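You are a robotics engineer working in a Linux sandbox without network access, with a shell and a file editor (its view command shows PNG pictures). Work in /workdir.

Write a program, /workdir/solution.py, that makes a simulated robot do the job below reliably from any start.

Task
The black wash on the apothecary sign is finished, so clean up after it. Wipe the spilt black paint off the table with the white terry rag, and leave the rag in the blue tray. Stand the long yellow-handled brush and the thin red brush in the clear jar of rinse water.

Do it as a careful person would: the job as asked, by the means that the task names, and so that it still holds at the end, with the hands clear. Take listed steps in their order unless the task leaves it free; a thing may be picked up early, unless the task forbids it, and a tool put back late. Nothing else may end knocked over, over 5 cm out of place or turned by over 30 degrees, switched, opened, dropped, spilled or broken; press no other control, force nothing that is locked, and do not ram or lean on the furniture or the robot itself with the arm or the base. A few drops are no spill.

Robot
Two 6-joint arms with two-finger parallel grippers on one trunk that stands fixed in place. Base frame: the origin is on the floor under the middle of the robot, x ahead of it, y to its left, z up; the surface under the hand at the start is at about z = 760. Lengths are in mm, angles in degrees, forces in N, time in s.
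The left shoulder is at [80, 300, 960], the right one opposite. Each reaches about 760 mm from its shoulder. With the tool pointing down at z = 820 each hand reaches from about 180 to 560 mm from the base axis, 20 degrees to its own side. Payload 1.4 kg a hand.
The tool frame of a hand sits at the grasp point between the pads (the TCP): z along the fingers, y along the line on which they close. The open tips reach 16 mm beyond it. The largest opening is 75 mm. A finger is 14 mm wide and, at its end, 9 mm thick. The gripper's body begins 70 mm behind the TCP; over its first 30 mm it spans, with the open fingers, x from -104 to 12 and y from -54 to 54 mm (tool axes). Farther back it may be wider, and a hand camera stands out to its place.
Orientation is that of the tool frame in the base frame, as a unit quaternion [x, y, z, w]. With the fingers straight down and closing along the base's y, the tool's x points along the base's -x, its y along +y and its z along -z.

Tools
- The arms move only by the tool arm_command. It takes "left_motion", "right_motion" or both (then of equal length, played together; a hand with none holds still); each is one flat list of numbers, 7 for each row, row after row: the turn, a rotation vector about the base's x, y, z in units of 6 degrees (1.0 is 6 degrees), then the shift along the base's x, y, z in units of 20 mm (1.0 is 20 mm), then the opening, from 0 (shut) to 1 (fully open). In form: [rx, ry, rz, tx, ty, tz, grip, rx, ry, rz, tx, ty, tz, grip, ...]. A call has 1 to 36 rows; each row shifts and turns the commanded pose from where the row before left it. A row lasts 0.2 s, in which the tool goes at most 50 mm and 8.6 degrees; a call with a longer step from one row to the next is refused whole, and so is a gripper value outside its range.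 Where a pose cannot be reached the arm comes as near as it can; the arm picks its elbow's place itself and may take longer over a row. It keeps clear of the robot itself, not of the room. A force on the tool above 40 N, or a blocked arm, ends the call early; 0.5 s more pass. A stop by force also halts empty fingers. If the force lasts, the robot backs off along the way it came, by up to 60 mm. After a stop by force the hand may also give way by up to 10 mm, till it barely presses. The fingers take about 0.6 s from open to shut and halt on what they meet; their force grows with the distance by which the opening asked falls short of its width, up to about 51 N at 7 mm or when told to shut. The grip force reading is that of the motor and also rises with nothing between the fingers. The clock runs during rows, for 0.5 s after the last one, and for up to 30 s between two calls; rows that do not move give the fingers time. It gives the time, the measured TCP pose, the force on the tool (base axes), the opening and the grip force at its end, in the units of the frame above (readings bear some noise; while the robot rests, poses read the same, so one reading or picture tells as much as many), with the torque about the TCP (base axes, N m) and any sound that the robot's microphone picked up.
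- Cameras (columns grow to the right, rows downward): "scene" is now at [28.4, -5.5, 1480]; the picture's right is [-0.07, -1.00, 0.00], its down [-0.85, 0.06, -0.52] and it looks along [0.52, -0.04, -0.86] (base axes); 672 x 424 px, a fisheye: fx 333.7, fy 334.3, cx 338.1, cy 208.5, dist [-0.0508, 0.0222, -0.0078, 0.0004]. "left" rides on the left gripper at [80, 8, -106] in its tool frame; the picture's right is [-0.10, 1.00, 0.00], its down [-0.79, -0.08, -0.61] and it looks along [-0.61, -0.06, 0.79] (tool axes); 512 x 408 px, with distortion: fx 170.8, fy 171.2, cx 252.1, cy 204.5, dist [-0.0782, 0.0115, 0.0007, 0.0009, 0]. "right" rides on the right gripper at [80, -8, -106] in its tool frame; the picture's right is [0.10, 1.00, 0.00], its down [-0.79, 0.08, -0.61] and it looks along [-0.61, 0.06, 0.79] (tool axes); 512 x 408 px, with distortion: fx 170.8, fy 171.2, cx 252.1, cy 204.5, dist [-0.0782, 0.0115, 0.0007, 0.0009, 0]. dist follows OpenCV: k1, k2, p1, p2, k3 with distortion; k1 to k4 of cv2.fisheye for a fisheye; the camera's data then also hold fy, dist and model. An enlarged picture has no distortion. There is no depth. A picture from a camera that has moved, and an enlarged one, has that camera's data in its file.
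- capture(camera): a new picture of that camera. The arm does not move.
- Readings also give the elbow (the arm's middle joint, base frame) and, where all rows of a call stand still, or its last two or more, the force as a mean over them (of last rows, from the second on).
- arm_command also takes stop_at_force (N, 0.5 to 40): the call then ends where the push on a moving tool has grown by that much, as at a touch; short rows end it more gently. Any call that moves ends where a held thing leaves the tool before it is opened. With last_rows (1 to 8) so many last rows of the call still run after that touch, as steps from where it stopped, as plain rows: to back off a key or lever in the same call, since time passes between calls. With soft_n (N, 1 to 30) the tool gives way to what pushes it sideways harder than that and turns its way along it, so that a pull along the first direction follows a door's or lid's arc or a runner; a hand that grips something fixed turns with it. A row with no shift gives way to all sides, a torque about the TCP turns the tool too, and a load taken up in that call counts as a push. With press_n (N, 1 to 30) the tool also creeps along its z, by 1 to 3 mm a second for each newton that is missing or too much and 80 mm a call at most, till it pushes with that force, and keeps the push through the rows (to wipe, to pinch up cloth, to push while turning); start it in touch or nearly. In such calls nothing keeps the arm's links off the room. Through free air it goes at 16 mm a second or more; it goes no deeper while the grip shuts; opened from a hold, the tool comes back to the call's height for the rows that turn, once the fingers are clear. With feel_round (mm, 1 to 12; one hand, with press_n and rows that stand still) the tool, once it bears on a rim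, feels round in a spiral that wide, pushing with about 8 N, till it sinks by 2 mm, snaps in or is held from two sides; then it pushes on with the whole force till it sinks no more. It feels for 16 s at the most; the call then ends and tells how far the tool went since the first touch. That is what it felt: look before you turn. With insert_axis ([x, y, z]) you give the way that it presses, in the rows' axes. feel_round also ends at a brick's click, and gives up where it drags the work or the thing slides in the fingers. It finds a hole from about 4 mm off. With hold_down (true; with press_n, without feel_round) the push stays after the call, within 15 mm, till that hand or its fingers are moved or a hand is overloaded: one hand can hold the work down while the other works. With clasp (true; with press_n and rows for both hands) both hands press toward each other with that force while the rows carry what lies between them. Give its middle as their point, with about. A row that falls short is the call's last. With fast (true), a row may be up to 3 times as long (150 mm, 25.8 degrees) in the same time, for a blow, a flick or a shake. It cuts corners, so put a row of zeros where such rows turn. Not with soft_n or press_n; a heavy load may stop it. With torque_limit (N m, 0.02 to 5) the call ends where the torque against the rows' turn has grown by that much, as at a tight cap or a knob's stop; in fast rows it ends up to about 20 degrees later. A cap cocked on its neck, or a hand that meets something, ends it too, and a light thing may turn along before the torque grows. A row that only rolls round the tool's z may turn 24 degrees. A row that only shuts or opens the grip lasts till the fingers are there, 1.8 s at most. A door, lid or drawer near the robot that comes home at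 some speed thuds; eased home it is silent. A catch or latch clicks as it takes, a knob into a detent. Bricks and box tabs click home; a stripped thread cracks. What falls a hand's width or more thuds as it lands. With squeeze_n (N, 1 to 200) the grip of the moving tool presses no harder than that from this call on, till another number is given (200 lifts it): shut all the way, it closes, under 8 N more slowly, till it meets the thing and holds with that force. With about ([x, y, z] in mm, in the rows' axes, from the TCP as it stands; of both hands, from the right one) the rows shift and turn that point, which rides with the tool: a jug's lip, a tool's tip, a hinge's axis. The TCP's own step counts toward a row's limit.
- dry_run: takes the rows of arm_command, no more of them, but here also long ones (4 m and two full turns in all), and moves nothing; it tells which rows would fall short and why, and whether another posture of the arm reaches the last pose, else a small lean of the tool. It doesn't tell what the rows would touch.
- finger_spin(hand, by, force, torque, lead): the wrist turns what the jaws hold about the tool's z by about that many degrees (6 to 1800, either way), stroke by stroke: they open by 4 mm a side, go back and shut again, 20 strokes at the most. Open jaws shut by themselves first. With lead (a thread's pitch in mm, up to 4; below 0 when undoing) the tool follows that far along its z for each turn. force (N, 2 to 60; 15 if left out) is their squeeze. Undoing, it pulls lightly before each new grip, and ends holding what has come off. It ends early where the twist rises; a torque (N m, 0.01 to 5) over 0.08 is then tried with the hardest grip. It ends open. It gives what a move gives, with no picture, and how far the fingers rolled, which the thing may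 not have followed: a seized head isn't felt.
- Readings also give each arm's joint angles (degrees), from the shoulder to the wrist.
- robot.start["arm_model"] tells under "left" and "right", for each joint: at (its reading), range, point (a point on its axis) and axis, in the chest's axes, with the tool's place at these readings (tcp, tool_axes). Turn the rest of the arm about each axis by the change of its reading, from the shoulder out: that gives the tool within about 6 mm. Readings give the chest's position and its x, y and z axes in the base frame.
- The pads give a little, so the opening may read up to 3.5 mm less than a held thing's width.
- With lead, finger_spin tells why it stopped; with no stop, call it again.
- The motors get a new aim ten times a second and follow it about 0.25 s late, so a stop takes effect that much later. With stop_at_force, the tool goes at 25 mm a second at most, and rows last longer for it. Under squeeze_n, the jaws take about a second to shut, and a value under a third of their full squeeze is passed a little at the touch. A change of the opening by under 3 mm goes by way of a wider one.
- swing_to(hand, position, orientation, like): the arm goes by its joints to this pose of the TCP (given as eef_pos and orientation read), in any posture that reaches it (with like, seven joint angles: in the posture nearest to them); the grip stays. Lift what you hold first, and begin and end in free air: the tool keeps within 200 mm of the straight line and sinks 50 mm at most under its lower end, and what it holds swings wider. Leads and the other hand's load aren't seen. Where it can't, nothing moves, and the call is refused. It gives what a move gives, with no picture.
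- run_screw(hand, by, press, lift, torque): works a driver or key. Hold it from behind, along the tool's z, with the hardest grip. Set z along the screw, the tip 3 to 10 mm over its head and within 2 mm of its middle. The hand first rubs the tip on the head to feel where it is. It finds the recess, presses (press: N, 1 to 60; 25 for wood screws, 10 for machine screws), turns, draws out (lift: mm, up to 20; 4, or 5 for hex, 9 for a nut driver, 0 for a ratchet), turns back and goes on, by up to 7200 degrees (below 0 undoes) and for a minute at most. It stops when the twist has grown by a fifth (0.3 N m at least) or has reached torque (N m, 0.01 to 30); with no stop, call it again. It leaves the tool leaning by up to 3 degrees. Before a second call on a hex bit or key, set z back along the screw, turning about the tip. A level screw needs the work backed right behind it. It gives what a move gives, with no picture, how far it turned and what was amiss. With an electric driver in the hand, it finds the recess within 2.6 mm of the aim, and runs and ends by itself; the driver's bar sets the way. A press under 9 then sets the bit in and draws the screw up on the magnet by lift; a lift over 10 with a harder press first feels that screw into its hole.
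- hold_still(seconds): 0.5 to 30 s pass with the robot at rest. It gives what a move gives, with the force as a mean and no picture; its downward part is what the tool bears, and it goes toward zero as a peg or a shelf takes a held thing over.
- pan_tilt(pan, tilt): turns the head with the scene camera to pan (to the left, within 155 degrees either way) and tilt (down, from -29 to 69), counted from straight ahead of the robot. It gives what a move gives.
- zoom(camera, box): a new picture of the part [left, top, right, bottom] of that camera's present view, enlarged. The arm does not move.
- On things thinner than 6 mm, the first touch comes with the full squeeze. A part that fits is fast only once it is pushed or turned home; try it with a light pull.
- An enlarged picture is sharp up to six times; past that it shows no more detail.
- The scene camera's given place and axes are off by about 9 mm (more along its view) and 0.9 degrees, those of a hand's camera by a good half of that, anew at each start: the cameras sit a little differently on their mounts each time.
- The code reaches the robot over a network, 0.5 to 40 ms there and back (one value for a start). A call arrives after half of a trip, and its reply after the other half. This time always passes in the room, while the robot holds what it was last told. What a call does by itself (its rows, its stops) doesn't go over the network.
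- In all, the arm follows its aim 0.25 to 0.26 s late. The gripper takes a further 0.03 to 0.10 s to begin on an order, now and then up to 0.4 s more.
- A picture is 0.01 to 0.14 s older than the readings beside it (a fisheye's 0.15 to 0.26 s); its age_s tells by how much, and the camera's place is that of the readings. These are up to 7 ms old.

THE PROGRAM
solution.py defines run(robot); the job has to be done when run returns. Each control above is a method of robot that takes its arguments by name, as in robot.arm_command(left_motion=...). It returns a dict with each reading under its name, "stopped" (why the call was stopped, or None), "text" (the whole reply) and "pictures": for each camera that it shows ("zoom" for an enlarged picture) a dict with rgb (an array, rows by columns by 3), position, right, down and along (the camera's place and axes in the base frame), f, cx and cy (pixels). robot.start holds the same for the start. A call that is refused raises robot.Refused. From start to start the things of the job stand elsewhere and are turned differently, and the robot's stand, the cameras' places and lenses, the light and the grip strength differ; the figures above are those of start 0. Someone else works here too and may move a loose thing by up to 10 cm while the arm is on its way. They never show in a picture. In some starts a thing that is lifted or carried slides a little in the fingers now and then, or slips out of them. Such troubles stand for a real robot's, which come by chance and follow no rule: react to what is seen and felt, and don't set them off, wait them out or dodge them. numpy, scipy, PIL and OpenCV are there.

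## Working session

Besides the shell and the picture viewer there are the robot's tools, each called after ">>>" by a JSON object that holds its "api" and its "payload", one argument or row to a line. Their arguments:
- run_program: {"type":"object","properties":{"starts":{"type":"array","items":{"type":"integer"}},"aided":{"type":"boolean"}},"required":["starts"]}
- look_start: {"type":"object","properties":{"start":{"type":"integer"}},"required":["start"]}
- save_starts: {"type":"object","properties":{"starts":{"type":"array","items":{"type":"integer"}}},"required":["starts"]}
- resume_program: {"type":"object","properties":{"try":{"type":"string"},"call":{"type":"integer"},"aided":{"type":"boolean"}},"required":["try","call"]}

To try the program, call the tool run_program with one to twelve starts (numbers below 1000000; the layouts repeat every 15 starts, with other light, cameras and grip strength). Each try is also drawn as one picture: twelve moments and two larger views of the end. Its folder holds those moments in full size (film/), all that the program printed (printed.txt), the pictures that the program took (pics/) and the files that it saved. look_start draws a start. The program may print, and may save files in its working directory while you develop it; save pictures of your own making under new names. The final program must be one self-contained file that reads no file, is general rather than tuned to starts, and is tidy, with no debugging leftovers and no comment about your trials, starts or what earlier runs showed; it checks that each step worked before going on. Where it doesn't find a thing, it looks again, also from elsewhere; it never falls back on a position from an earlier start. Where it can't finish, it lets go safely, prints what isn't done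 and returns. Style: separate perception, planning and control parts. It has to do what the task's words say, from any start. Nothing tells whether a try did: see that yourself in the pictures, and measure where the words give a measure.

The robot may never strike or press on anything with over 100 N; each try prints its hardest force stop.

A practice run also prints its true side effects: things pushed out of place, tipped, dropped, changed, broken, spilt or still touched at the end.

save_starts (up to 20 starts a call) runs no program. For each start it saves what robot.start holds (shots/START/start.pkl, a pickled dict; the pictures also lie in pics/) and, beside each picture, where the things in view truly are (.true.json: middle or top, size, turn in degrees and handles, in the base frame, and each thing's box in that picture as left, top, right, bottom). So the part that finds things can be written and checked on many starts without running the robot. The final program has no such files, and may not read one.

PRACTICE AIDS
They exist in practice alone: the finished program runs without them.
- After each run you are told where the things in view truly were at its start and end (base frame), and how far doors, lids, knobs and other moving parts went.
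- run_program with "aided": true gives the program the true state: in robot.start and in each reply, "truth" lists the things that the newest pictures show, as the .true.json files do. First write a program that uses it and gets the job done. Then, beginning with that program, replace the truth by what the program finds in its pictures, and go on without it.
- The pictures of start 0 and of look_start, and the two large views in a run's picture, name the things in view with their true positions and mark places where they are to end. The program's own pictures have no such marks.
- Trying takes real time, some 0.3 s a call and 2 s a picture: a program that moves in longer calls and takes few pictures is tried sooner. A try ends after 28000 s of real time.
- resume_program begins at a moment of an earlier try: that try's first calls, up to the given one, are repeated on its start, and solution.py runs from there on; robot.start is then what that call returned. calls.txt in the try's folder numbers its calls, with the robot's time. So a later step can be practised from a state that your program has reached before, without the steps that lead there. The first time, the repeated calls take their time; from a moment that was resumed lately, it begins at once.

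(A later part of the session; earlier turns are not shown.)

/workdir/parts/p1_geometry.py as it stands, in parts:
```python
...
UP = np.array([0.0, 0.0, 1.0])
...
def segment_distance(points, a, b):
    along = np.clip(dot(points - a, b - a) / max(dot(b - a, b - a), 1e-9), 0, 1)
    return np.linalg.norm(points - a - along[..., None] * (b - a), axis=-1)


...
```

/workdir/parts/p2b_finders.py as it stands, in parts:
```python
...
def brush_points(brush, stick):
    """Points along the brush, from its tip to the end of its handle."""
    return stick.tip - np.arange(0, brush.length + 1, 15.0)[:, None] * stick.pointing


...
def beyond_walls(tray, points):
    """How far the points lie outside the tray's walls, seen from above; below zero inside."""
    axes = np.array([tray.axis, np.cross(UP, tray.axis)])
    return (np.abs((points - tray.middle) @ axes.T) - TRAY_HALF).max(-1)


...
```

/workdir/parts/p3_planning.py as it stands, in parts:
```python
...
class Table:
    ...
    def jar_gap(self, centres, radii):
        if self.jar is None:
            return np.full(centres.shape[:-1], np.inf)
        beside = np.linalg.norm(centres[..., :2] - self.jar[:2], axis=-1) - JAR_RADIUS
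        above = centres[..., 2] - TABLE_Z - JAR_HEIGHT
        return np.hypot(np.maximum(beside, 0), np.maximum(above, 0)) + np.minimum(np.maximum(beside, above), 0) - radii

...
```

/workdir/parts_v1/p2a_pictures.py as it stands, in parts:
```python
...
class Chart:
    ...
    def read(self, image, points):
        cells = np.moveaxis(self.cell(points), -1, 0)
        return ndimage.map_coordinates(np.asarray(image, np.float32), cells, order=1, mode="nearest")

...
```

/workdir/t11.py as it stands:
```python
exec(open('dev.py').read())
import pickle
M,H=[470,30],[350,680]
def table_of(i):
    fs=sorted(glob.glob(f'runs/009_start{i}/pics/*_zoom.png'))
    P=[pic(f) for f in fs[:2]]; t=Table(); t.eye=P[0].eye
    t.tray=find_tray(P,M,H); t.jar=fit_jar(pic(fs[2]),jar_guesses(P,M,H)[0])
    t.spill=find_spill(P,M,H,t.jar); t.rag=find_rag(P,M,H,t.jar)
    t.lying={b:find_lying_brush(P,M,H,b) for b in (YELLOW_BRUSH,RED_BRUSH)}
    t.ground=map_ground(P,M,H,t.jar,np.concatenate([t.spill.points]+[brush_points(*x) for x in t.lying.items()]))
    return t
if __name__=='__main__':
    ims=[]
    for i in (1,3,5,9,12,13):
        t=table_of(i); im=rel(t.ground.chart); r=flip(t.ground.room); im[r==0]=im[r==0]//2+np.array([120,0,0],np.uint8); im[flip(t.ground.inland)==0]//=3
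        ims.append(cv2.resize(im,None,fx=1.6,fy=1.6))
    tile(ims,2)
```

```bash
cd /workdir && cat parts/p2a* parts/p2b*; cat dbg/log.py; cat t25.py; cat build.sh
```

```text
# ======================================================================================
# Perception: pictures, and flat charts of them, in colours relative to the bare table
# ======================================================================================

def ramp(value, low, high):
    """0 at low, 1 at high, straight in between."""
    return np.clip((value - low) / (high - low), 0, 1)


def blur(image, sigma):
    return cv2.GaussianBlur(np.asarray(image, np.float32), (0, 0), sigma)


def disc(radius):
    n = 2 * int(round(radius)) + 1
    return cv2.getStructuringElement(cv2.MORPH_ELLIPSE, (n, n))


class Camera:
    """A camera's place and lens."""

    def __init__(self, data):
        self.eye = np.array(data["position"], float)
        self.axes = np.array([data["right"], data["down"], data["along"]], float)
        self.focal = np.array([data["f"], data.get("fy", data["f"])], float)
        self.centre = np.array([data["cx"], data["cy"]], float)
        self.fisheye = data.get("model") == "fisheye"
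        self.dist = np.array(data.get("dist", np.zeros(5)), float)
        self.size = np.array(data["rgb"].shape[1::-1])

    def depth(self, points):
        return (points - self.eye) @ self.axes[2]

    def project(self, points):
        local = (points - self.eye) @ self.axes.T
        xy = local[..., :2] / np.maximum(local[..., 2:], 1e-3)
        r2 = np.maximum(dot(xy, xy), 1e-12)[..., None]
        if self.fisheye:
            angle = np.arctan(np.sqrt(r2))
            xy = xy * angle * np.polyval(np.r_[self.dist[::-1], 1], angle ** 2) / np.sqrt(r2)
        elif self.dist.any():
            k1, k2, p1, p2, k3 = self.dist
            r2, (x, y) = np.minimum(r2, 9.0), np.moveaxis(np.clip(xy, -3, 3), -1, 0)
            skew = np.stack([2 * p1 * x * y + 2 * p2 * x * x, 2 * p2 * x * y + 2 * p1 * y * y], -1) + r2 * [p2, p1]
            xy = xy * np.polyval([k3, k2, k1, 1], r2) + skew
        return np.clip(xy * self.focal + self.centre, -5000, 5000)


class Picture(Camera):
    """A picture as shade, redness and blueness against the bare table (all logarithmic).

    seen is False where the robot hides the view; hide() and hide_balls() mark such parts.
    """

    def __init__(self, data):
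        super().__init__(data)
        self.rgb = data["rgb"]
        self.seen = np.ones(self.rgb.shape[:2], np.uint8)
        self.colour = None

    def hide(self, corners, border):
        outline = cv2.convexHull(self.project(corners).astype(np.int32))
        cv2.fillConvexPoly(self.seen, outline, 0)
        cv2.polylines(self.seen, [outline], True, 0, 2 * border)

    def hide_balls(self, centres, radii):
        for centre, radius in zip(centres, radii):
            if self.depth(centre) > 2 * radius:
                side = unit(np.cross(centre - self.eye, self.axes[1]))
                ring = heading(np.arange(0, 360, 30.0))[:, :2] @ [side, np.cross(side, unit(centre - self.eye))]
                self.hide(centre + radius * ring, 1)

    def table_colour(self):
        """The bare table's colour at each pixel: a smooth surface through the plain, cool grey parts."""
        height, width = self.seen.shape
        small = cv2.resize(self.rgb, (width // 6, height // 6), interpolation=cv2.INTER_AREA)
        log = np.log(small.astype(np.float32) + 4)
        rough = cv2.morphologyEx(log[..., 1], cv2.MORPH_GRADIENT, disc(1))
        seen = cv2.resize(self.seen, log.shape[1::-1], interpolation=cv2.INTER_NEAREST) > 0
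        red, blue = log[..., 0] - log[..., 1], log[..., 2] - log[..., 1]
        plain = seen & (rough < 0.06) & (small[..., 1] > 60) & (small[..., 1] < 250) & (np.abs(red + 0.04) < 0.14)
        plain &= (blue - red > -0.05) & (blue - red < 0.4)
        if plain.sum() < 40:
            return np.full(self.rgb.shape, 150.0, np.float32)
        v, u = np.meshgrid(*[np.linspace(-1, 1, n) for n in plain.shape], indexing="ij")
        terms = np.stack([np.ones_like(u), u, v, u * u, u * v, v * v, u ** 3, u * u * v, u * v * v, v ** 3], -1)
        stiffness = np.diag([0, 2, 2, 3, 3, 3, 6, 6, 6, 6]) * 1e-3
        A, values = terms[plain], log[plain]
        weights = np.zeros((A.shape[1], 3))
        weights[0] = np.median(values, axis=0)
        for tolerance in (3.0, 2.0, 1.5, 1.0, 1.0, 1.0):
            off = values - A @ weights
            miss = (off[:, 1] / 0.07) ** 2 + ((off[:, 2] - off[:, 0]) / 0.025) ** 2
            w = 1 / (1 + miss / tolerance ** 2) ** 2
            w /= w.sum()
            weights = np.linalg.solve(A.T @ (A * w[:, None]) + stiffness, A.T @ (values * w[:, None]))
        return np.exp(cv2.resize((terms @ weights).astype(np.float32), (width, height))) - 4

    def relative_colour(self):
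        if self.colour is None:
            log = np.log((self.rgb.astype(np.float32) / self.table_colour() + 0.1) / 1.1)
            self.colour = np.stack([log.mean(-1), log[..., 0] - log[..., 1], log[..., 2] - log[..., 1]], -1)
        return self.colour

    def sample(self, points):
        """Colour and visibility on a grid of points in space."""
        uv = self.project(points).astype(np.float32)
        colour = cv2.remap(self.relative_colour(), uv, None, cv2.INTER_LINEAR, borderMode=cv2.BORDER_REPLICATE)
        return colour, (cv2.remap(self.seen, uv, None, cv2.INTER_NEAREST) > 0) & (self.depth(points) > 1)


class Chart:
    """What the pictures show of a rectangle in space; rows run along the first axis, columns along the second."""

    def __init__(self, pictures, middle, half, step, axes=((1, 0, 0), (0, 1, 0))):
        self.pictures, self.step, self.axes = pictures, step, np.array(axes, float)
        half = np.broadcast_to(np.asarray(half, float), 2)
        self.corner = np.asarray(middle, float) - half @ self.axes
        self.points = self.place(np.moveaxis(np.indices((2 * half / step).astype(int) + 1), 0, -1))
        colour, self.seen = np.zeros(self.points.shape, np.float32), np.zeros(self.points.shape[:2], bool)
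        for picture in pictures:
            values, seen = picture.sample(self.points)
            colour[seen & ~self.seen] = values[seen & ~self.seen]
            self.seen |= seen
        self.shade, self.red, self.blue = (np.ascontiguousarray(colour[..., i]) for i in range(3))
        self.warmth = self.red - self.blue

    def place(self, cells):
        return self.corner + (np.asarray(cells) * self.step) @ self.axes

    def cell(self, points):
        return (points - self.corner) @ self.axes.T / self.step

    def read(self, image, points):
        cells = np.moveaxis(self.cell(points), -1, 0)
        return ndimage.map_coordinates(np.asarray(image, np.float32), cells, order=1, mode="nearest")

    def near(self, points, mm):
        marked = np.zeros(self.seen.shape, bool)
        cells = np.round(self.cell(np.reshape(points, (-1, 3)))).astype(int)
        marked[tuple(cells[((cells >= 0) & (cells < marked.shape)).all(1)].T)] = True
        return marked.any() & (ndimage.distance_transform_edt(~marked) * self.step <= mm)

    def smooth(self, image, mm):
        return blur(image, mm / self.step)

    def morph(self, image, operation, mm):
        return cv2.morphologyEx(np.asarray(image, np.float32), operation, disc(mm / self.step))

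    def patches(self, mask, least_area):
        """The mask's connected parts that cover at least so many square millimetres."""
        labels, count = ndimage.label(mask)
        areas = np.bincount(labels.ravel(), minlength=count + 1) * self.step ** 2
        return [labels == i for i in range(1, count + 1) if areas[i] >= least_area]

    def bare(self):
        """Where the table shows, lit or in soft shadow."""
        shade, warmth, red = (self.smooth(c, 1.5) for c in (self.shade, self.warmth, self.red))
        return self.seen & (shade > -0.42) & (shade < 0.2) & (np.abs(warmth) < 0.085) & (np.abs(red) < 0.07)


# ======================================================================================
# Perception: finding the things of the job
# ======================================================================================

Tray = namedtuple("Tray", "middle axis")
Patch = namedtuple("Patch", "middle axis points")
# tip is the end of the bristles, and pointing the way from the handle toward it.
Stick = namedtuple("Stick", "tip pointing scale match")
# room is the distance to the nearest clutter, and inland that to the table's edge.
Ground = namedtuple("Ground", "chart room inland")

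# The jar's rim, neck and ribs: heights, radius, the play that the camera's own error calls for, and weight.
JAR_RINGS = [((129,), JAR_RIM_RADIUS, 1, 2), ((118,), JAR_RIM_RADIUS, 1, 1),
             ((68, 82, 96), JAR_RADIUS, 5, 1), ((14, 27, 40, 54), JAR_RADIUS, 9, 1)]
JAR_SCALES = np.arange(0.95, 1.055, 0.01)


def yellow_paint(chart):
    return ramp(chart.red, 0.04, 0.14) * ramp(-chart.blue, 0.1, 0.3) * ramp(chart.red, 0.5, 0.36)


def red_paint(chart):
    return ramp(chart.red + 0.8 * np.minimum(chart.blue, 0), 0.12, 0.4)


def red_paint_or_bristles(chart):
    return ramp(chart.red, 0.08, 0.35) * ramp(chart.red + 0.8 * np.minimum(chart.blue, 0), -0.05, 0.05)


@dataclass(eq=False)
class Brush:
    name: str
    length: float
    lying_height: float
    bands: list  # the coloured stretches: from and to in mm from the tip, and their widths there
    handle: callable  # how much a colour is that of the handle
    marks: callable  # how much it is that of any band
    holds: tuple  # distances from the tip at which to hold it, the best first
    tilts: tuple  # how far the fingers may tip toward the bristles
    side_tilt: float  # how far they may tip across the brush
    drops: tuple  # heights over the jar's floor at which to let go
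    release: float  # the opening that lets it go there

    def __str__(self):
        return self.name


YELLOW_BRUSH = Brush("yellow brush", 330.0, 7.0, [(78, 161, 13, 12), (186, 300, 11.5, 7)], yellow_paint, yellow_paint,
                     (175, 160, 195, 215, 135), (-36, -24, -12, 0, 12, 24, 36), 16.0, (0, 12), 34.0)
RED_BRUSH = Brush("red brush", 180.0, 3.0, [(1, 15, 6, 6), (49, 180, 6, 6)], red_paint, red_paint_or_bristles,
                  (145, 130, 100), (-30, -20, -10, 0, 10, 20, 30), 10.0, (5, 20), 22.0)
BRUSHES = (YELLOW_BRUSH, RED_BRUSH)


def brush_points(brush, stick):
    """Points along the brush, from its tip to the end of its handle."""
    return stick.tip - np.arange(0, brush.length + 1, 15.0)[:, None] * stick.pointing


def in_tool_frame(stick, pose):
    return stick._replace(tip=(stick.tip - pose.p) @ pose.R, pointing=stick.pointing @ pose.R)


def in_base_frame(held, pose):
    return held._replace(tip=pose.p + pose.R @ held.tip, pointing=pose.R @ held.pointing)


def as_patch(chart, mask):
    points = chart.points[mask]
    middle = points.mean(0)
    return Patch(middle, np.linalg.svd(points - middle, full_matrices=False)[2][0], points)


def table_top(chart):
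    """The part of the chart that the table covers, with all that lies on it."""
    parts = chart.patches(chart.morph(chart.bare(), cv2.MORPH_OPEN, 6) > 0, 2000)
    top = np.zeros(chart.seen.shape, np.uint8)
    if parts:
        cv2.fillConvexPoly(top, cv2.convexHull(cv2.findNonZero(max(parts, key=np.sum).astype(np.uint8))), 1)
    return top > 0


def behind_jar(chart, jar, border):
    """The part of a level chart that is seen through the jar."""
    mask = np.zeros(chart.seen.shape, bool)
    if jar is not None:
        eye = chart.pictures[0].eye
        for height in np.linspace(0, JAR_HEIGHT, 8):
            spread = (eye[2] - chart.corner[2]) / (eye[2] - TABLE_Z - height)
            middle = eye + (jar + height * UP - eye) * spread
            mask |= np.linalg.norm(chart.points - middle, axis=-1) < JAR_RADIUS * spread + border
    return mask


def map_ground(pictures, middle, half, jar, flat):
    """Where the table is, and where it is cluttered; flat are points on things known to be low."""
    chart = Chart(pictures, on_table(middle), half, 3.0)
    clutter = ~chart.bare() & ~behind_jar(chart, jar, 3) & ~chart.near(flat, 15)
    clutter = chart.morph(chart.morph(clutter, cv2.MORPH_OPEN, 9), cv2.MORPH_CLOSE, 9) > 0
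    return Ground(chart, *(ndimage.distance_transform_edt(mask) * chart.step for mask in (~clutter, table_top(chart))))


def find_tray(pictures, middle, half):
    """The blue patch with the tray's outline."""
    chart = Chart(pictures, on_table(middle, TRAY_HEIGHT / 2), half, 1.5)
    blue = chart.seen & (chart.smooth(chart.warmth, 1.0) < -0.16) & (chart.red < -0.06) & (chart.blue > 0)
    best, least = None, 30.0
    for mask in chart.patches(chart.morph(blue, cv2.MORPH_CLOSE, 4) > 0, 3000):
        corners = chart.place(cv2.boxPoints(cv2.minAreaRect(np.argwhere(mask).astype(np.float32))))
        sides = sorted((corners[1] - corners[0], corners[2] - corners[1]), key=np.linalg.norm, reverse=True)
        misfit = np.abs(np.linalg.norm(sides, axis=1) - 2 * TRAY_HALF - 5).sum()
        if misfit < least:
            best, least = Tray(on_table(corners.mean(0)), unit(sides[0])), misfit
    return best


def jar_guesses(pictures, middle, half):
    """Places, the likeliest first, where the table bears a disc with the murky tint of the rinse water."""
    chart = Chart(pictures, on_table(middle, 20), half, 3.0)
    warmth, shade = chart.smooth(chart.warmth, 3), chart.smooth(chart.shade, 3)
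    murky = ramp(warmth, 0.03, 0.07) * ramp(warmth, 0.25, 0.17) * ramp(-shade, 0.2, 0.35) * ramp(-shade, 0.9, 0.7)
    kernel = disc(48 / chart.step).astype(np.float32)
    share = cv2.filter2D((murky * table_top(chart) * chart.seen).astype(np.float32), -1, kernel / kernel.sum())
    share = chart.smooth(share, 6)
    guesses = []
    while len(guesses) < 3 and share.max() > 0.3:
        guesses.append(on_table(chart.points[share == share.max()][0]))
        share[np.linalg.norm(chart.points[..., :2] - guesses[-1][:2], axis=-1) < 90] = 0
    return guesses


def fit_jar(picture, guess, reach=36):
    """The middle of the jar's foot, from its rim and ribs in a close picture; None if they don't stand out."""
    colour = picture.relative_colour()
    pixels_per_mm = picture.focal[0] / picture.depth(guess + 0.5 * JAR_HEIGHT * UP)
    tint = 3 * (colour[..., 1] - colour[..., 2]) + 0.6 * colour[..., 0]
    ridges = np.clip(blur(tint, 0.9 * pixels_per_mm) - blur(tint, 2.6 * pixels_per_mm), -0.05, 0.05) * picture.seen
    offsets = (np.moveaxis(np.indices((2 * reach + 121,) * 2), 0, -1) - reach - 60) @ np.eye(3)[:2]
    from_middle = np.linalg.norm(offsets[reach:-reach, reach:-reach], axis=-1)
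    scores = np.zeros((len(JAR_SCALES), 2 * reach + 1, 2 * reach + 1))
    for heights, radius, play, weight in JAR_RINGS:
        uv = [picture.project(guess + offsets + h * UP).astype(np.float32) for h in heights]
        plane = np.mean([cv2.remap(ridges, at, None, cv2.INTER_LINEAR) for at in uv], axis=0)
        for score, scale in zip(scores, JAR_SCALES):
            ring = ramp(np.abs(from_middle - scale * radius), 1, 0).astype(np.float32)
            score += weight * ndimage.maximum_filter(cv2.matchTemplate(plane, ring / ring.sum(), cv2.TM_CCORR), play)
    if scores.max() < max(scores.mean() + 6.2 * scores.std(), 0.06):
        return None
    return guess + offsets[60:-60, 60:-60][scores.max(0) == scores.max()][0]


def find_spill(pictures, middle, half, jar):
    """The even, dark grey patch with a sharp edge that has the bare table round it."""
    chart = Chart(pictures, on_table(middle), half, 1.5)
    shade, red, blue = (chart.smooth(c, 1.5) for c in (chart.shade, chart.red, chart.blue))
    grey = (shade < -0.42) & (shade > -0.85) & (np.abs(red) < 0.05) & (np.abs(blue + 0.03) < 0.055)
    grey &= chart.seen & table_top(chart) & ~behind_jar(chart, jar, -4)
    best, most = None, 0.0
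    for mask in chart.patches(chart.morph(grey, cv2.MORPH_OPEN, 4) > 0, 300):
        away = ndimage.distance_transform_edt(~mask) * chart.step
        round_it = (away > 4) & (away < 10) & chart.seen
        light = np.mean(shade[round_it] > np.median(shade[mask]) + 0.33) if round_it.any() else 0
        score = light * np.mean(chart.bare()[round_it]) * min(mask.sum() * chart.step ** 2, 2500) if light > 0.45 else 0
        if score > most:
            best, most = as_patch(chart, mask), score
    return best


def white_cloth(chart, jar):
    """Where the chart is as light and warm as the rag, and where it is as red as the rag's stain."""
    shade, red, blue = (chart.smooth(c, 1.5) for c in (chart.shade, chart.red, chart.blue))
    warmth = red - blue
    white = (shade + 1.5 * warmth > 0.13) | ((warmth > 0.045) & (shade > -0.35) & ~behind_jar(chart, jar, 4))
    white &= (np.abs(warmth - 0.06) < 0.1) & (red > -0.02) & chart.seen
    return white, chart.morph(chart.seen & (red > 0.12) & (blue > -0.02), cv2.MORPH_OPEN, 6) > 0


def find_rag(pictures, middle, half, jar, left_at=None, first_ground=None):
    """The white patch with the crimson stain.

    Where the stain is folded away, a plain patch will do that lies near where the hand left the rag, on
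    ground that was free at first.
    """
    chart = Chart(pictures, on_table(middle, 10), half, 1.5)
    white, stain = white_cloth(chart, jar)
    crimson = stain & (chart.smooth(chart.red, 1.5) > 0.4) & (chart.smooth(chart.blue, 1.5) > 0.02)
    solid = ndimage.binary_fill_holes(chart.morph(white | stain, cv2.MORPH_CLOSE, 2) > 0)
    best, least = None, 220.0
    for core in chart.patches(ndimage.distance_transform_edt(solid) * chart.step > 17, 100):
        mask = solid & (ndimage.distance_transform_edt(~core) * chart.step < 24)
        if not 2000 < mask.sum() * chart.step ** 2 < 26000 or np.mean(white[mask]) < 0.5:
            continue
        patch, doubt = as_patch(chart, mask), np.inf
        if np.sum(mask & crimson) * chart.step ** 2 > 60:
            doubt = -np.sum(mask & crimson)
        elif left_at is not None and np.mean(first_ground.chart.read(first_ground.room, patch.points) > 0) > 0.4:
            doubt = np.linalg.norm(patch.middle[:2] - left_at[:2])
        if doubt < least:
            best, least = patch._replace(middle=on_table(patch.middle)), doubt
    return best


def beyond_walls(tray, points):
    """How far the points lie outside the tray's walls, seen from above; below zero inside."""
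    axes = np.array([tray.axis, np.cross(UP, tray.axis)])
    return (np.abs((points - tray.middle) @ axes.T) - TRAY_HALF).max(-1)


def find_rag_at_tray(pictures, tray, jar):
    """The patch that hides the tray's blue, with any white cloth that hangs out from it."""
    chart = Chart(pictures, tray.middle + 20 * UP, 230, 1.5)
    beyond = beyond_walls(tray, chart.points)
    covered = chart.seen & (beyond < -4) & (chart.smooth(chart.warmth, 1.5) > -0.08) & ~behind_jar(chart, jar, 4)
    cloth = chart.morph(covered | np.any(white_cloth(chart, jar), axis=0), cv2.MORPH_CLOSE, 3)
    for mask in chart.patches(chart.morph(cloth, cv2.MORPH_OPEN, 8) > 0, 2000):
        if np.sum(mask & covered) * chart.step ** 2 > 1200:
            patch = as_patch(chart, mask)
            return patch._replace(middle=on_table(patch.middle))
    return None


def strongest_lines(chart, weight, length, count):
    """The middles and directions of the straight stretches that gather most of the weight."""
    points, weights = chart.points[weight > 0.2], weight[weight > 0.2]
    lines = []
    while len(lines) < count and len(points) > 20:
        flat, best = (points - chart.corner) @ chart.axes.T, (0,)
        for angle in np.arange(0, 180, 2.0):
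            cells = (flat @ turn(UP, angle)[:2, :2] / 3).astype(int)
            low = cells.min(0)
            votes = np.zeros(cells.max(0) - low + 1, np.float32)
            np.add.at(votes, tuple((cells - low).T), weights)
            votes = cv2.boxFilter(votes, -1, (3, int(length / 3)), normalize=False, borderType=cv2.BORDER_CONSTANT)
            if votes.max() > best[0]:
                best = (votes.max(), angle, (np.unravel_index(np.argmax(votes), votes.shape) + low + 0.5) * 3)
        middle = chart.corner + (turn(UP, best[1])[:2, :2] @ best[2]) @ chart.axes
        way = heading(best[1])[:2] @ chart.axes
        for _ in range(3):
            inside = segment_distance(points, middle - 0.6 * length * way, middle + 0.6 * length * way) < 9
            middle = np.average(points[inside], axis=0, weights=weights[inside])
            way = np.linalg.svd((points[inside] - middle) * np.sqrt(weights[inside, None]), full_matrices=False)[2][0]
        lines.append((middle, way))
        points, weights = points[~inside], weights[~inside]
    return lines


def match_bands(chart, brush, middle, way, scales, pointing):
    """Slide the brush's bands along a line to where they fit best; both ways round unless the pointing is known."""
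    strip = Chart(chart.pictures, middle, (1.2 * brush.length, 15), 1.0, (way, np.cross(np.cross(*chart.axes), way)))
    marks = brush.marks(strip)
    width = np.maximum(marks[:, 7:24].sum(1) - 17 * np.minimum(marks[:, :4].mean(1), marks[:, -4:].mean(1)), 0)
    seen = strip.seen[:, 11:20].all(1)
    width = np.minimum(width, 1.3 * max(band[2] for band in brush.bands))[seen]
    along = dot(strip.points[:, 15] - middle, way)[seen]
    best = Stick(middle, way, 1.0, 0.0)
    for sign, scale in product((1, -1) if pointing is None else [np.sign(dot(way, pointing))], scales):
        tips = np.arange(0, 1.05 * scale * brush.length)
        from_tip = (tips[:, None] - sign * along) / scale
        expected = sum(ramp(from_tip, a - 1.5, a + 1.5) * ramp(from_tip, b + 1.5, b - 1.5)
                       * np.interp(from_tip, (a, b), (wide, narrow)) for a, b, wide, narrow in brush.bands)
        near = (from_tip > -40) & (from_tip < brush.length + 50)
        match = expected @ width / np.sqrt((expected ** 2).sum(1) * (near @ width ** 2) + 1e-6)
        match *= ramp((expected > 1).sum(1), 15, 45) * ramp(expected @ width / ((expected ** 2).sum(1) + 1e-6), 0.1, 0.3)
        match -= 0.02 * abs(scale - 1)
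        if match.max() > best.match:
            best = Stick(middle + sign * tips[np.argmax(match)] * way, sign * way, scale, match.max())
    return best


def find_stick(chart, brush, allowed=True, scales=(1.0,), least=0.85, pointing=None):
    """The brush as it appears on the chart."""
    paint = brush.handle(chart) * chart.seen
    thin = (paint - chart.morph(paint, cv2.MORPH_OPEN, 10)) * allowed
    length = brush.bands[-1][1] - max(brush.bands[0][0], 49)
    sticks = [match_bands(chart, brush, *line, scales, pointing) for line in strongest_lines(chart, thin, length, 3)]
    best = max(sticks, key=lambda stick: stick.match, default=None)
    return best if best is not None and best.match > least else None


def find_lying_brush(pictures, middle, half, brush):
    chart = Chart(pictures, on_table(middle, brush.lying_height), half, 1.5)
    return find_stick(chart, brush, table_top(chart), (0.96, 0.98, 1.0, 1.02, 1.04))



# ---- development logging ----
import time as _time, pickle as _pickle, traceback as _tb
np.set_printoptions(precision=1, suppress=True, linewidth=200)
_LOG = open('log.txt', 'w')
def _log(*a):
    print(*a, file=_LOG); _LOG.flush()
_NAMES = ('terry rag', 'flat paint brush', 'detail brush', 'water jar', 'sorting tray')
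class _Spy:
    def __init__(s, robot):
        s._r = robot; s.start = robot.start; s.Refused = robot.Refused; s.n = 0; s.last = {}; s.clock = 0
    def __getattr__(s, name):
        f = getattr(s._r, name)
        def call(**k):
            r = f(**k); s.n += 1; s.clock = r.get('clock', s.clock)
            if name in ('capture', 'zoom'):
                _log(f'  #{s.n} {name} {k}')
            if r.get('stopped'): _log(f'  #{s.n} STOPPED', r['stopped'])
            for l in r['text'].split('\n'):
                if not l.startswith(('left', 'right', 'chest', 'head', 'clock')) and name == 'arm_command' and l.strip(): _log('     text:', l[:200])
            for t in r.get('truth', []) or []:
                if t['name'] in _NAMES and 'centre' in t:
                    d = {k: t[k] for k in t if k in ('centre', 'yaw', 'tilt', 'foot_top_z', 'corners', 'top_z')}
                    if s.last.get(t['name']) != d: _log('     truth', t['name'], d)
                    s.last[t['name']] = d
            s.reply = r
            return r
        return call
def _short(v):
    if isinstance(v, Move):
        if v.hand is None or not np.isfinite(v.cost): return 'NO_MOVE'
        return f'Move({v.hand} cost {v.cost:.2f} p {v.pose.p} q {inverse(v.hand, v.pose)})'
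    if isinstance(v, Patch): return f'Patch({v.middle} az {azimuth(v.axis):.0f} n {len(v.points)})'
    if isinstance(v, Stick): return f'Stick(tip {v.tip} dir {v.pointing * 100} az {azimuth(v.pointing):.0f} scale {v.scale} match {v.match:.2f})'
    if isinstance(v, Brush): return v.name
    if isinstance(v, Pose): return f'Pose({v.p})'
    if isinstance(v, Places): return f'Places({len(v.tips)})'
    if isinstance(v, (Picture, Table, Chart, Job, Eyes)): return '.'
    if isinstance(v, Arm): return v.hand
    if isinstance(v, np.ndarray): return str(v) if v.size < 8 else f'array{v.shape}'
    if isinstance(v, (list, tuple)): return '[' + ', '.join(_short(x) for x in v[:4]) + ']'
    return str(v)[:80]
_DEPTH = [0]
def _wrap(f, name):
    def g(*a, **k):
        _DEPTH[0] += 1
        try: r = f(*a, **k)
        finally: _DEPTH[0] -= 1
        if _DEPTH[0] == 0: _log('   ', name, *[_short(x) for x in a if isinstance(x, (Brush, Stick))], '->', _short(r))
        return r
    return g
for _n in list(globals()):
    if (_n.startswith(('find_', 'plan_', 'fit_')) or _n in ('has_moved', 'jar_guesses', 'resting_places')) and _n not in ('plan_withdrawal',): globals()[_n] = _wrap(globals()[_n], _n)
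def _wrap_arm(name):
    f = getattr(Arm, name)
    def g(s, *a, **k):
        try: return_value = f(s, *a, **k)
        finally:
            r = getattr(s.robot, 'reply', {})
            _log(f'  #{s.robot.n} t={s.robot.clock:.0f} {s.hand} {name} at {s.pose.p} tipz {(s.pose.p + 16 * s.pose.R[:, 2])[2]:.1f} lag {s.pose.p - s.aim.p} {rotation_vector(s.pose.R @ s.aim.R.T)} w {s.width} F {r.get(s.hand + "_force")}')
        return return_value
    setattr(Arm, name, g)
for _n in ('glide', 'travel', 'lower', 'grip', 'let_go'): _wrap_arm(_n)
def _wrap_job(name, Job):
    f = getattr(Job, name)
    def g(s, *a, **k):
        _log('==', name, *[_short(x) for x in a])
        try: return f(s, *a, **k)
        except Setback as e:
            _log('!! setback in', name, e); raise
    setattr(Job, name, g)
for _c in (Job, Lookout):
    for _n in [n for n in vars(_c) if not n.startswith('_') and callable(getattr(_c, n)) and n not in ('is_stowed', 'is_standing', 'busy_arm', 'approach', 'clear_view', 'take_stock', 'require', 'expect_unmoved', 'other_views')]: _wrap_job(_n, _c)
_run = run
def run(robot):
    spy = _Spy(robot)
    try: _run(spy)
    except Exception: _log(_tb.format_exc()); raise
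    print('clock', spy.clock, 'calls', spy.n)
from dev import *
import re
ims=[]
for d in sorted(sum((glob.glob(a) for a in sys.argv[1:]),[])):
    zooms=sorted(glob.glob(d+'/pics/*_zoom.png'), key=lambda f:int(os.path.basename(f).split('_')[0]))
    k=-1; last=None; sp=None
    for l in open(d+'/log.txt'):
        if re.match(r'\s+#\d+ zoom',l): k+=1
        m=re.search(r'find_spill -> Patch\(\[([^\]]*)\]',l)
        if m and sp is None: sp=np.array(m.group(1).split(),float); ks=k
        if 'find_residue' in l: last=k
    if last is None: continue
    spill=find_spill([pic(z) for z in zooms[ks-2:ks]],WORK_MIDDLE,WORK_HALF,None)
    P=pic(zooms[last]); c=Chart([P],sp,100,1.0)
    im=gray(c.smooth(c.shade,1)-np.median(c.shade),-0.15,0.1)
    if spill is not None:
        e=flip(c.near(spill.points,2).astype(np.uint8)); im[(cv2.dilate(e,disc(1))-e)>0]=(255,120,120)
        r=find_residue(P,spill)
        if r is not None: im[flip(c.near(r.points,0.5))]=(0,255,0)
    cv2.putText(im,d[5:],(3,12),0,0.4,(255,0,255),1); ims.append(im)
tile(ims,6)
#!/bin/bash
cd /workdir
if [ "$1" = final ]; then cat parts/p*.py > solution.py; else cat parts/p*.py $1 dbg/log.py > solution.py; fi
python -c "import ast;ast.parse(open('solution.py').read())" && wc -l solution.py
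```

```bash
cd /workdir && cat t12.py; cat dev.py; cat brief.sh; ls runs | tail -40; cat shots/0/pics/*scene*.true.json | head -c 3000
```

```text
__name__='x'
exec(open('t11.py').read())
def show(n,m,t0):
    if not np.isfinite(m.cost): print('  ',n,'NONE'); return
    z=m.pose.R[:,2]
    print('  ',n,m.hand,'cost %.2f'%m.cost,'p',np.round(m.pose.p[:2]),'q',np.round(inverse(m.hand,m.pose)).astype(int),'down %.0f az %.0f'%(np.degrees(np.arccos(-z[2])),azimuth(z)),'%.1fs'%(time.time()-t0),end=' ')
for i in map(int,sys.argv[1:]):
    t=table_of(i); print(i,'jar',t.jar)
    if 'R' in os.environ:
        fs=sorted(glob.glob(f'runs/009_start{i}/pics/*_zoom.png')); print('   at tray',find_rag_at_tray([pic(f) for f in fs[:2]],t.tray,t.jar), t.rag.middle)
        t0=time.time(); m=min((plan_pinch(t,h) for h in HANDS),key=lambda m:m.cost); show('pinch',m,t0); print()
        h=m.hand; mid=rag_in_hand(t.rag,m.pose)
        t0=time.time(); m,s=plan_wipe(t,h,t.spill,None); show('wipe',m,t0); print(len(s),azimuth(s[1]-s[0]))
        t0=time.time(); m=plan_stow(t,h,mid); show('stow',m,t0); print()
        continue
    t.rag=None
    for b in (YELLOW_BRUSH,RED_BRUSH):
      for k in range(3):
        t0=time.time(); m,lay=plan_brush(t,b,t.lying[b]); show(b.name,m,t0)
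        if not np.isfinite(m.cost): break
        held=in_tool_frame(t.lying[b],m.pose); print('held',held.tip)
        if lay is not None:
            show('  LAY',lay,t0); t.lying[b]=in_base_frame(held,lay.pose); print(t.lying[b].tip,azimuth(t.lying[b].pointing).round(), plan_route(t,m.hand,inverse(m.hand,m.hover),inverse(m.hand,lay.hover),10,brush_load(b,held)) is not None); continue
        t0=time.time(); s=plan_stand(t,m.hand,b,held); show('  stand',s,t0); st=in_base_frame(held,s.pose); print('lean az %.0f'%azimuth(-st.pointing),'z %.0f'%st.tip[2],end=' ')
        t0=time.time(); r=plan_route(t,m.hand,inverse(m.hand,m.hover),inverse(m.hand,s.hover),10,brush_load(b,held)); print('route',None if r is None else len(r),'%.1f'%(time.time()-t0))
        way=heading(0.); tip=t.jar+5*UP-45*way; t.standing[b]=st._replace(tip=tip,pointing=unit(tip-(t.jar+130*UP+42*way))); del t.lying[b]
        break
import glob, json, pickle, os, sys, time
from PIL import Image
for f in sorted(glob.glob('/workdir/parts/p*.py')): exec(compile(open(f).read(), f, 'exec'))
np.set_printoptions(precision=1, suppress=True, linewidth=170)
def data(path):
    d = json.load(open(path[:-4] + '.json')); d['rgb'] = np.array(Image.open(path).convert('RGB')); return d
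def pic(path): return Picture(data(path))
def flip(a): return np.ascontiguousarray(a[::-1, ::-1])
def gray(a, lo, hi): return np.repeat((255 * ramp(flip(np.asarray(a, float)), lo, hi)).astype(np.uint8)[..., None], 3, -1)
def rel(c):
    g = c.shade - (c.red + c.blue) / 3
    return flip(np.clip((np.exp(np.stack([g + c.red, g, g + c.blue], -1)) * 1.1 - .1) * 150 * c.seen[..., None], 0, 255).astype(np.uint8))
def px(c, p):
    r, k = c.cell(np.asarray(p, float)); return int(c.seen.shape[1] - 1 - k), int(c.seen.shape[0] - 1 - r)
def tile(ims, cols, out='view/a.png'):
    H = max(i.shape[0] for i in ims); W = max(i.shape[1] for i in ims)
    m = np.zeros((H * ((len(ims) + cols - 1) // cols), W * cols, 3), np.uint8)
    for k, i in enumerate(ims): m[(k // cols) * H:(k // cols) * H + i.shape[0], (k % cols) * W:(k % cols) * W + i.shape[1]] = i
    Image.fromarray(m).save(out)
def truth(i):
    T = {}
    for c in ('scene', 'left', 'right'):
        for t in json.load(open(f'/workdir/shots/{i % 15}/pics/000_{c}.true.json'))['things']:
            if 'centre' in t: T.setdefault(t['name'], t)
    return T
#!/bin/bash
# brief log: steps, plans, contacts, setbacks
for d in "$@"; do echo "### $d"; grep -E '^==|^!!|STOPPED|lower|grip|let_go|has_moved -> True|find_(resid|carried|standing|rag_at)|plan_(pinch|brush|stow|lay)|Error|Traceback' $d/log.txt | grep -vE '^== (locate_jar|step_aside|look_at|hold_over|put_in)|NO_MOVE|rag_at_tray -> None' | sed -E 's/ F \[.*//; s/Stick\(tip [^>]*->/->/; s/ +/ /g' | cut -c1-170; done
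009_start3
009_start4
009_start5
009_start6
009_start7
009_start8
009_start9
010_start6
010_start7
011_start13
011_start7
012_start12
012_start3
012_start7
013_start0
013_start1
013_start2
013_start4
013_start5
013_start6
014_start1
014_start11
014_start13
014_start14
014_start8
014_start9
015_start15
015_start16
015_start17
015_start19
015_start20
015_start21
015_start22
015_start23
016_start15
016_start16
016_start19
016_start20
016_start24
016_start26
{"time_s": 0.0, "things": [{"name": "terry rag", "centre": [607.0, 130.0, 769.0], "corners": [[651.0, 207.0, 766.0], [570.0, 207.0, 764.0], [552.0, 79.0, 764.0], [622.0, 44.0, 778.0]], "top_z": 793.0, "box": [244, 151, 303, 181]}, {"name": "sorting tray", "top": [278.0, -61.0, 762.0], "size": [160.0, 100.0], "yaw": -169.0}, {"name": "flat paint brush", "centre": [538.0, -296.0, 767.0], "size": [330.0, 16.0, 10.0], "yaw": 63.0, "tilt": 11, "foot_top_z": [756.0, 779.0], "box": [372, 154, 482, 197]}, {"name": "water jar", "centre": [353.0, -240.0, 825.0], "size": [106.0, 103.0, 130.0], "yaw": -42.0, "tilt": 0, "foot_top_z": [760.0, 890.0], "box": [401, 194, 455, 258]}, {"name": "detail brush", "centre": [387.0, 251.0, 763.0], "size": [180.0, 6.0, 6.0], "yaw": -78.0, "tilt": 0, "foot_top_z": [760.0, 766.0], "box": [191, 229, 257, 252]}, {"name": "tube cap", "centre": [577.0, -325.0, 784.0], "size": [33.0, 33.0, 19.0], "yaw": 92.0, "tilt": 82, "foot_top_z": [767.0, 802.0], "box": [430, 154, 442, 168]}, {"name": "pearl grey paint tube", "centre": [660.0, -323.0, 773.0], "size": [68.0, 43.0, 170.0], "yaw": 92.0, "tilt": 82, "foot_top_z": [740.0, 805.0], "box": [409, 124, 441, 157]}, {"name": "tube cap", "centre": [498.0, 442.0, 784.0], "size": [33.0, 33.0, 19.0], "yaw": 93.0, "tilt": 82, "foot_top_z": [767.0, 802.0]}, {"name":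 "lamp black paint tube", "centre": [581.0, 446.0, 773.0], "size": [68.0, 43.0, 170.0], "yaw": 93.0, "tilt": 82, "foot_top_z": [740.0, 805.0]}, {"name": "apothecary sign", "centre": [686.0, -111.0, 766.0], "size": [328.0, 198.0, 10.0], "yaw": -90.0, "tilt": 0, "foot_top_z": [761.0, 771.0], "box": [300, 116, 416, 168]}, {"name": "tube cap", "centre": [503.0, 545.0, 784.0], "size": [33.0, 33.0, 19.0], "yaw": 87.0, "tilt": 82, "foot_top_z": [767.0, 802.0], "box": [128, 198, 140, 210]}, {"name": "felt sheet", "centre": [711.0, -117.0, 761.0], "corners": [[843.0, -286.0, 761.0], [847.0, 48.0, 761.0], [576.0, 53.0, 761.0], [573.0, -282.0, 761.0]], "top_z": 766.0, "box": [300, 104, 419, 175]}, {"name": "antique gold paint tube", "centre": [586.0, 540.0, 773.0], "size": [68.0, 43.0, 170.0], "yaw": 87.0, "tilt": 82, "foot_top_z": [740.0, 805.0], "box": [129, 162, 160, 205]}, {"name": "dragonfly", "centre": [800.0, -301.0, 762.0], "size": [35.0, 40.0, 4.0], "yaw": -89.0, "tilt": 2, "foot_top_z": [760.0, 765.0]}, {"name": "tube cap", "centre": [493.0, 613.0, 784.0], "size": [33.0, 33.0, 19.0], "yaw": 92.0, "tilt": 82, "foot_top_z": [767.0, 802.0]}, {"name": "sorting tray", "centre": [278.0, -61.0, 772.0], "size": [180.0, 120.0, 25.0], "yaw": -166.0, "tilt": 0, "foot_top_z": [760.0, 785.0], "box": [316, 231, 393, 316]}]}
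```

```bash
cd /workdir && cat t11.py; cat > t26.py <<'EOF'
__name__='x'
exec(open('t11.py').read())
for i in [1,2,3,4,5,6,7,8,9,11,12,13]:
    t=table_of(i); s=t.spill
    r=np.linalg.norm(s.points-s.middle,axis=1)
    sides=np.array([s.axis,np.cross(UP,s.axis)])
    print(i,'mid',s.middle[:2],'ext',np.abs((s.points-s.middle)@sides.T).max(0),'tray %.0f'%beyond_walls(t.tray,s.middle),'jar %.0f'%t.jar_gap(s.middle,0),'room %.0f'%t.ground.chart.read(t.ground.room,s.middle[None])[0], 'brush',[int(segment_distance(s.middle,*brush_points(b,k)[[0,-1]])) for b,k in t.lying.items()])
EOF
python t26.py
```

```text
exec(open('dev.py').read())
import pickle
M,H=[470,30],[350,680]
def table_of(i):
    fs=sorted(glob.glob(f'runs/009_start{i}/pics/*_zoom.png'))
    P=[pic(f) for f in fs[:2]]; t=Table(); t.eye=P[0].eye
    t.tray=find_tray(P,M,H); t.jar=fit_jar(pic(fs[2]),jar_guesses(P,M,H)[0])
    t.spill=find_spill(P,M,H,t.jar); t.rag=find_rag(P,M,H,t.jar)
    t.lying={b:find_lying_brush(P,M,H,b) for b in (YELLOW_BRUSH,RED_BRUSH)}
    t.ground=map_ground(P,M,H,t.jar,np.concatenate([t.spill.points]+[brush_points(*x) for x in t.lying.items()]))
    return t
if __name__=='__main__':
    ims=[]
    for i in (1,3,5,9,12,13):
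        t=table_of(i); im=rel(t.ground.chart); r=flip(t.ground.room); im[r==0]=im[r==0]//2+np.array([120,0,0],np.uint8); im[flip(t.ground.inland)==0]//=3
        ims.append(cv2.resize(im,None,fx=1.6,fy=1.6))
    tile(ims,2)
1 mid [486.9   0.2] ext [32.7 26.1] tray 96 jar 259 room 85 brush [218, 130]
2 mid [453.1   7.1] ext [32.8 26.6] tray 99 jar 157 room 90 brush [222, 108]
3 mid [377.  312.6] ext [33.3 26.5] tray 100 jar 276 room 97 brush [224, 190]
4 mid [450.3  92. ] ext [32.7 25.8] tray 143 jar 286 room 123 brush [222, 149]
5 mid [506.3 -49.1] ext [32.6 26.1] tray 70 jar 173 room 59 brush [226, 312]
6 mid [451.9  -3.5] ext [33.9 27.4] tray 139 jar 166 room 129 brush [233, 276]
7 mid [501.7 -48.5] ext [32.6 25.7] tray 79 jar 199 room 70 brush [220, 161]
8 mid [519.6 -48.8] ext [34.  26.8] tray 78 jar 164 room 64 brush [230, 217]
9 mid [455.8   1.9] ext [32.8 26.6] tray 147 jar 164 room 126 brush [228, 144]
11 mid [494.1   4.3] ext [32.2 25.7] tray 101 jar 156 room 108 brush [222, 140]
12 mid [509.6 -46.7] ext [33.6 26.1] tray 102 jar 160 room 95 brush [226, 322]
13 mid [495.1 -90.6] ext [32.5 25.9] tray 114 jar 157 room 106 brush [222, 134]
```

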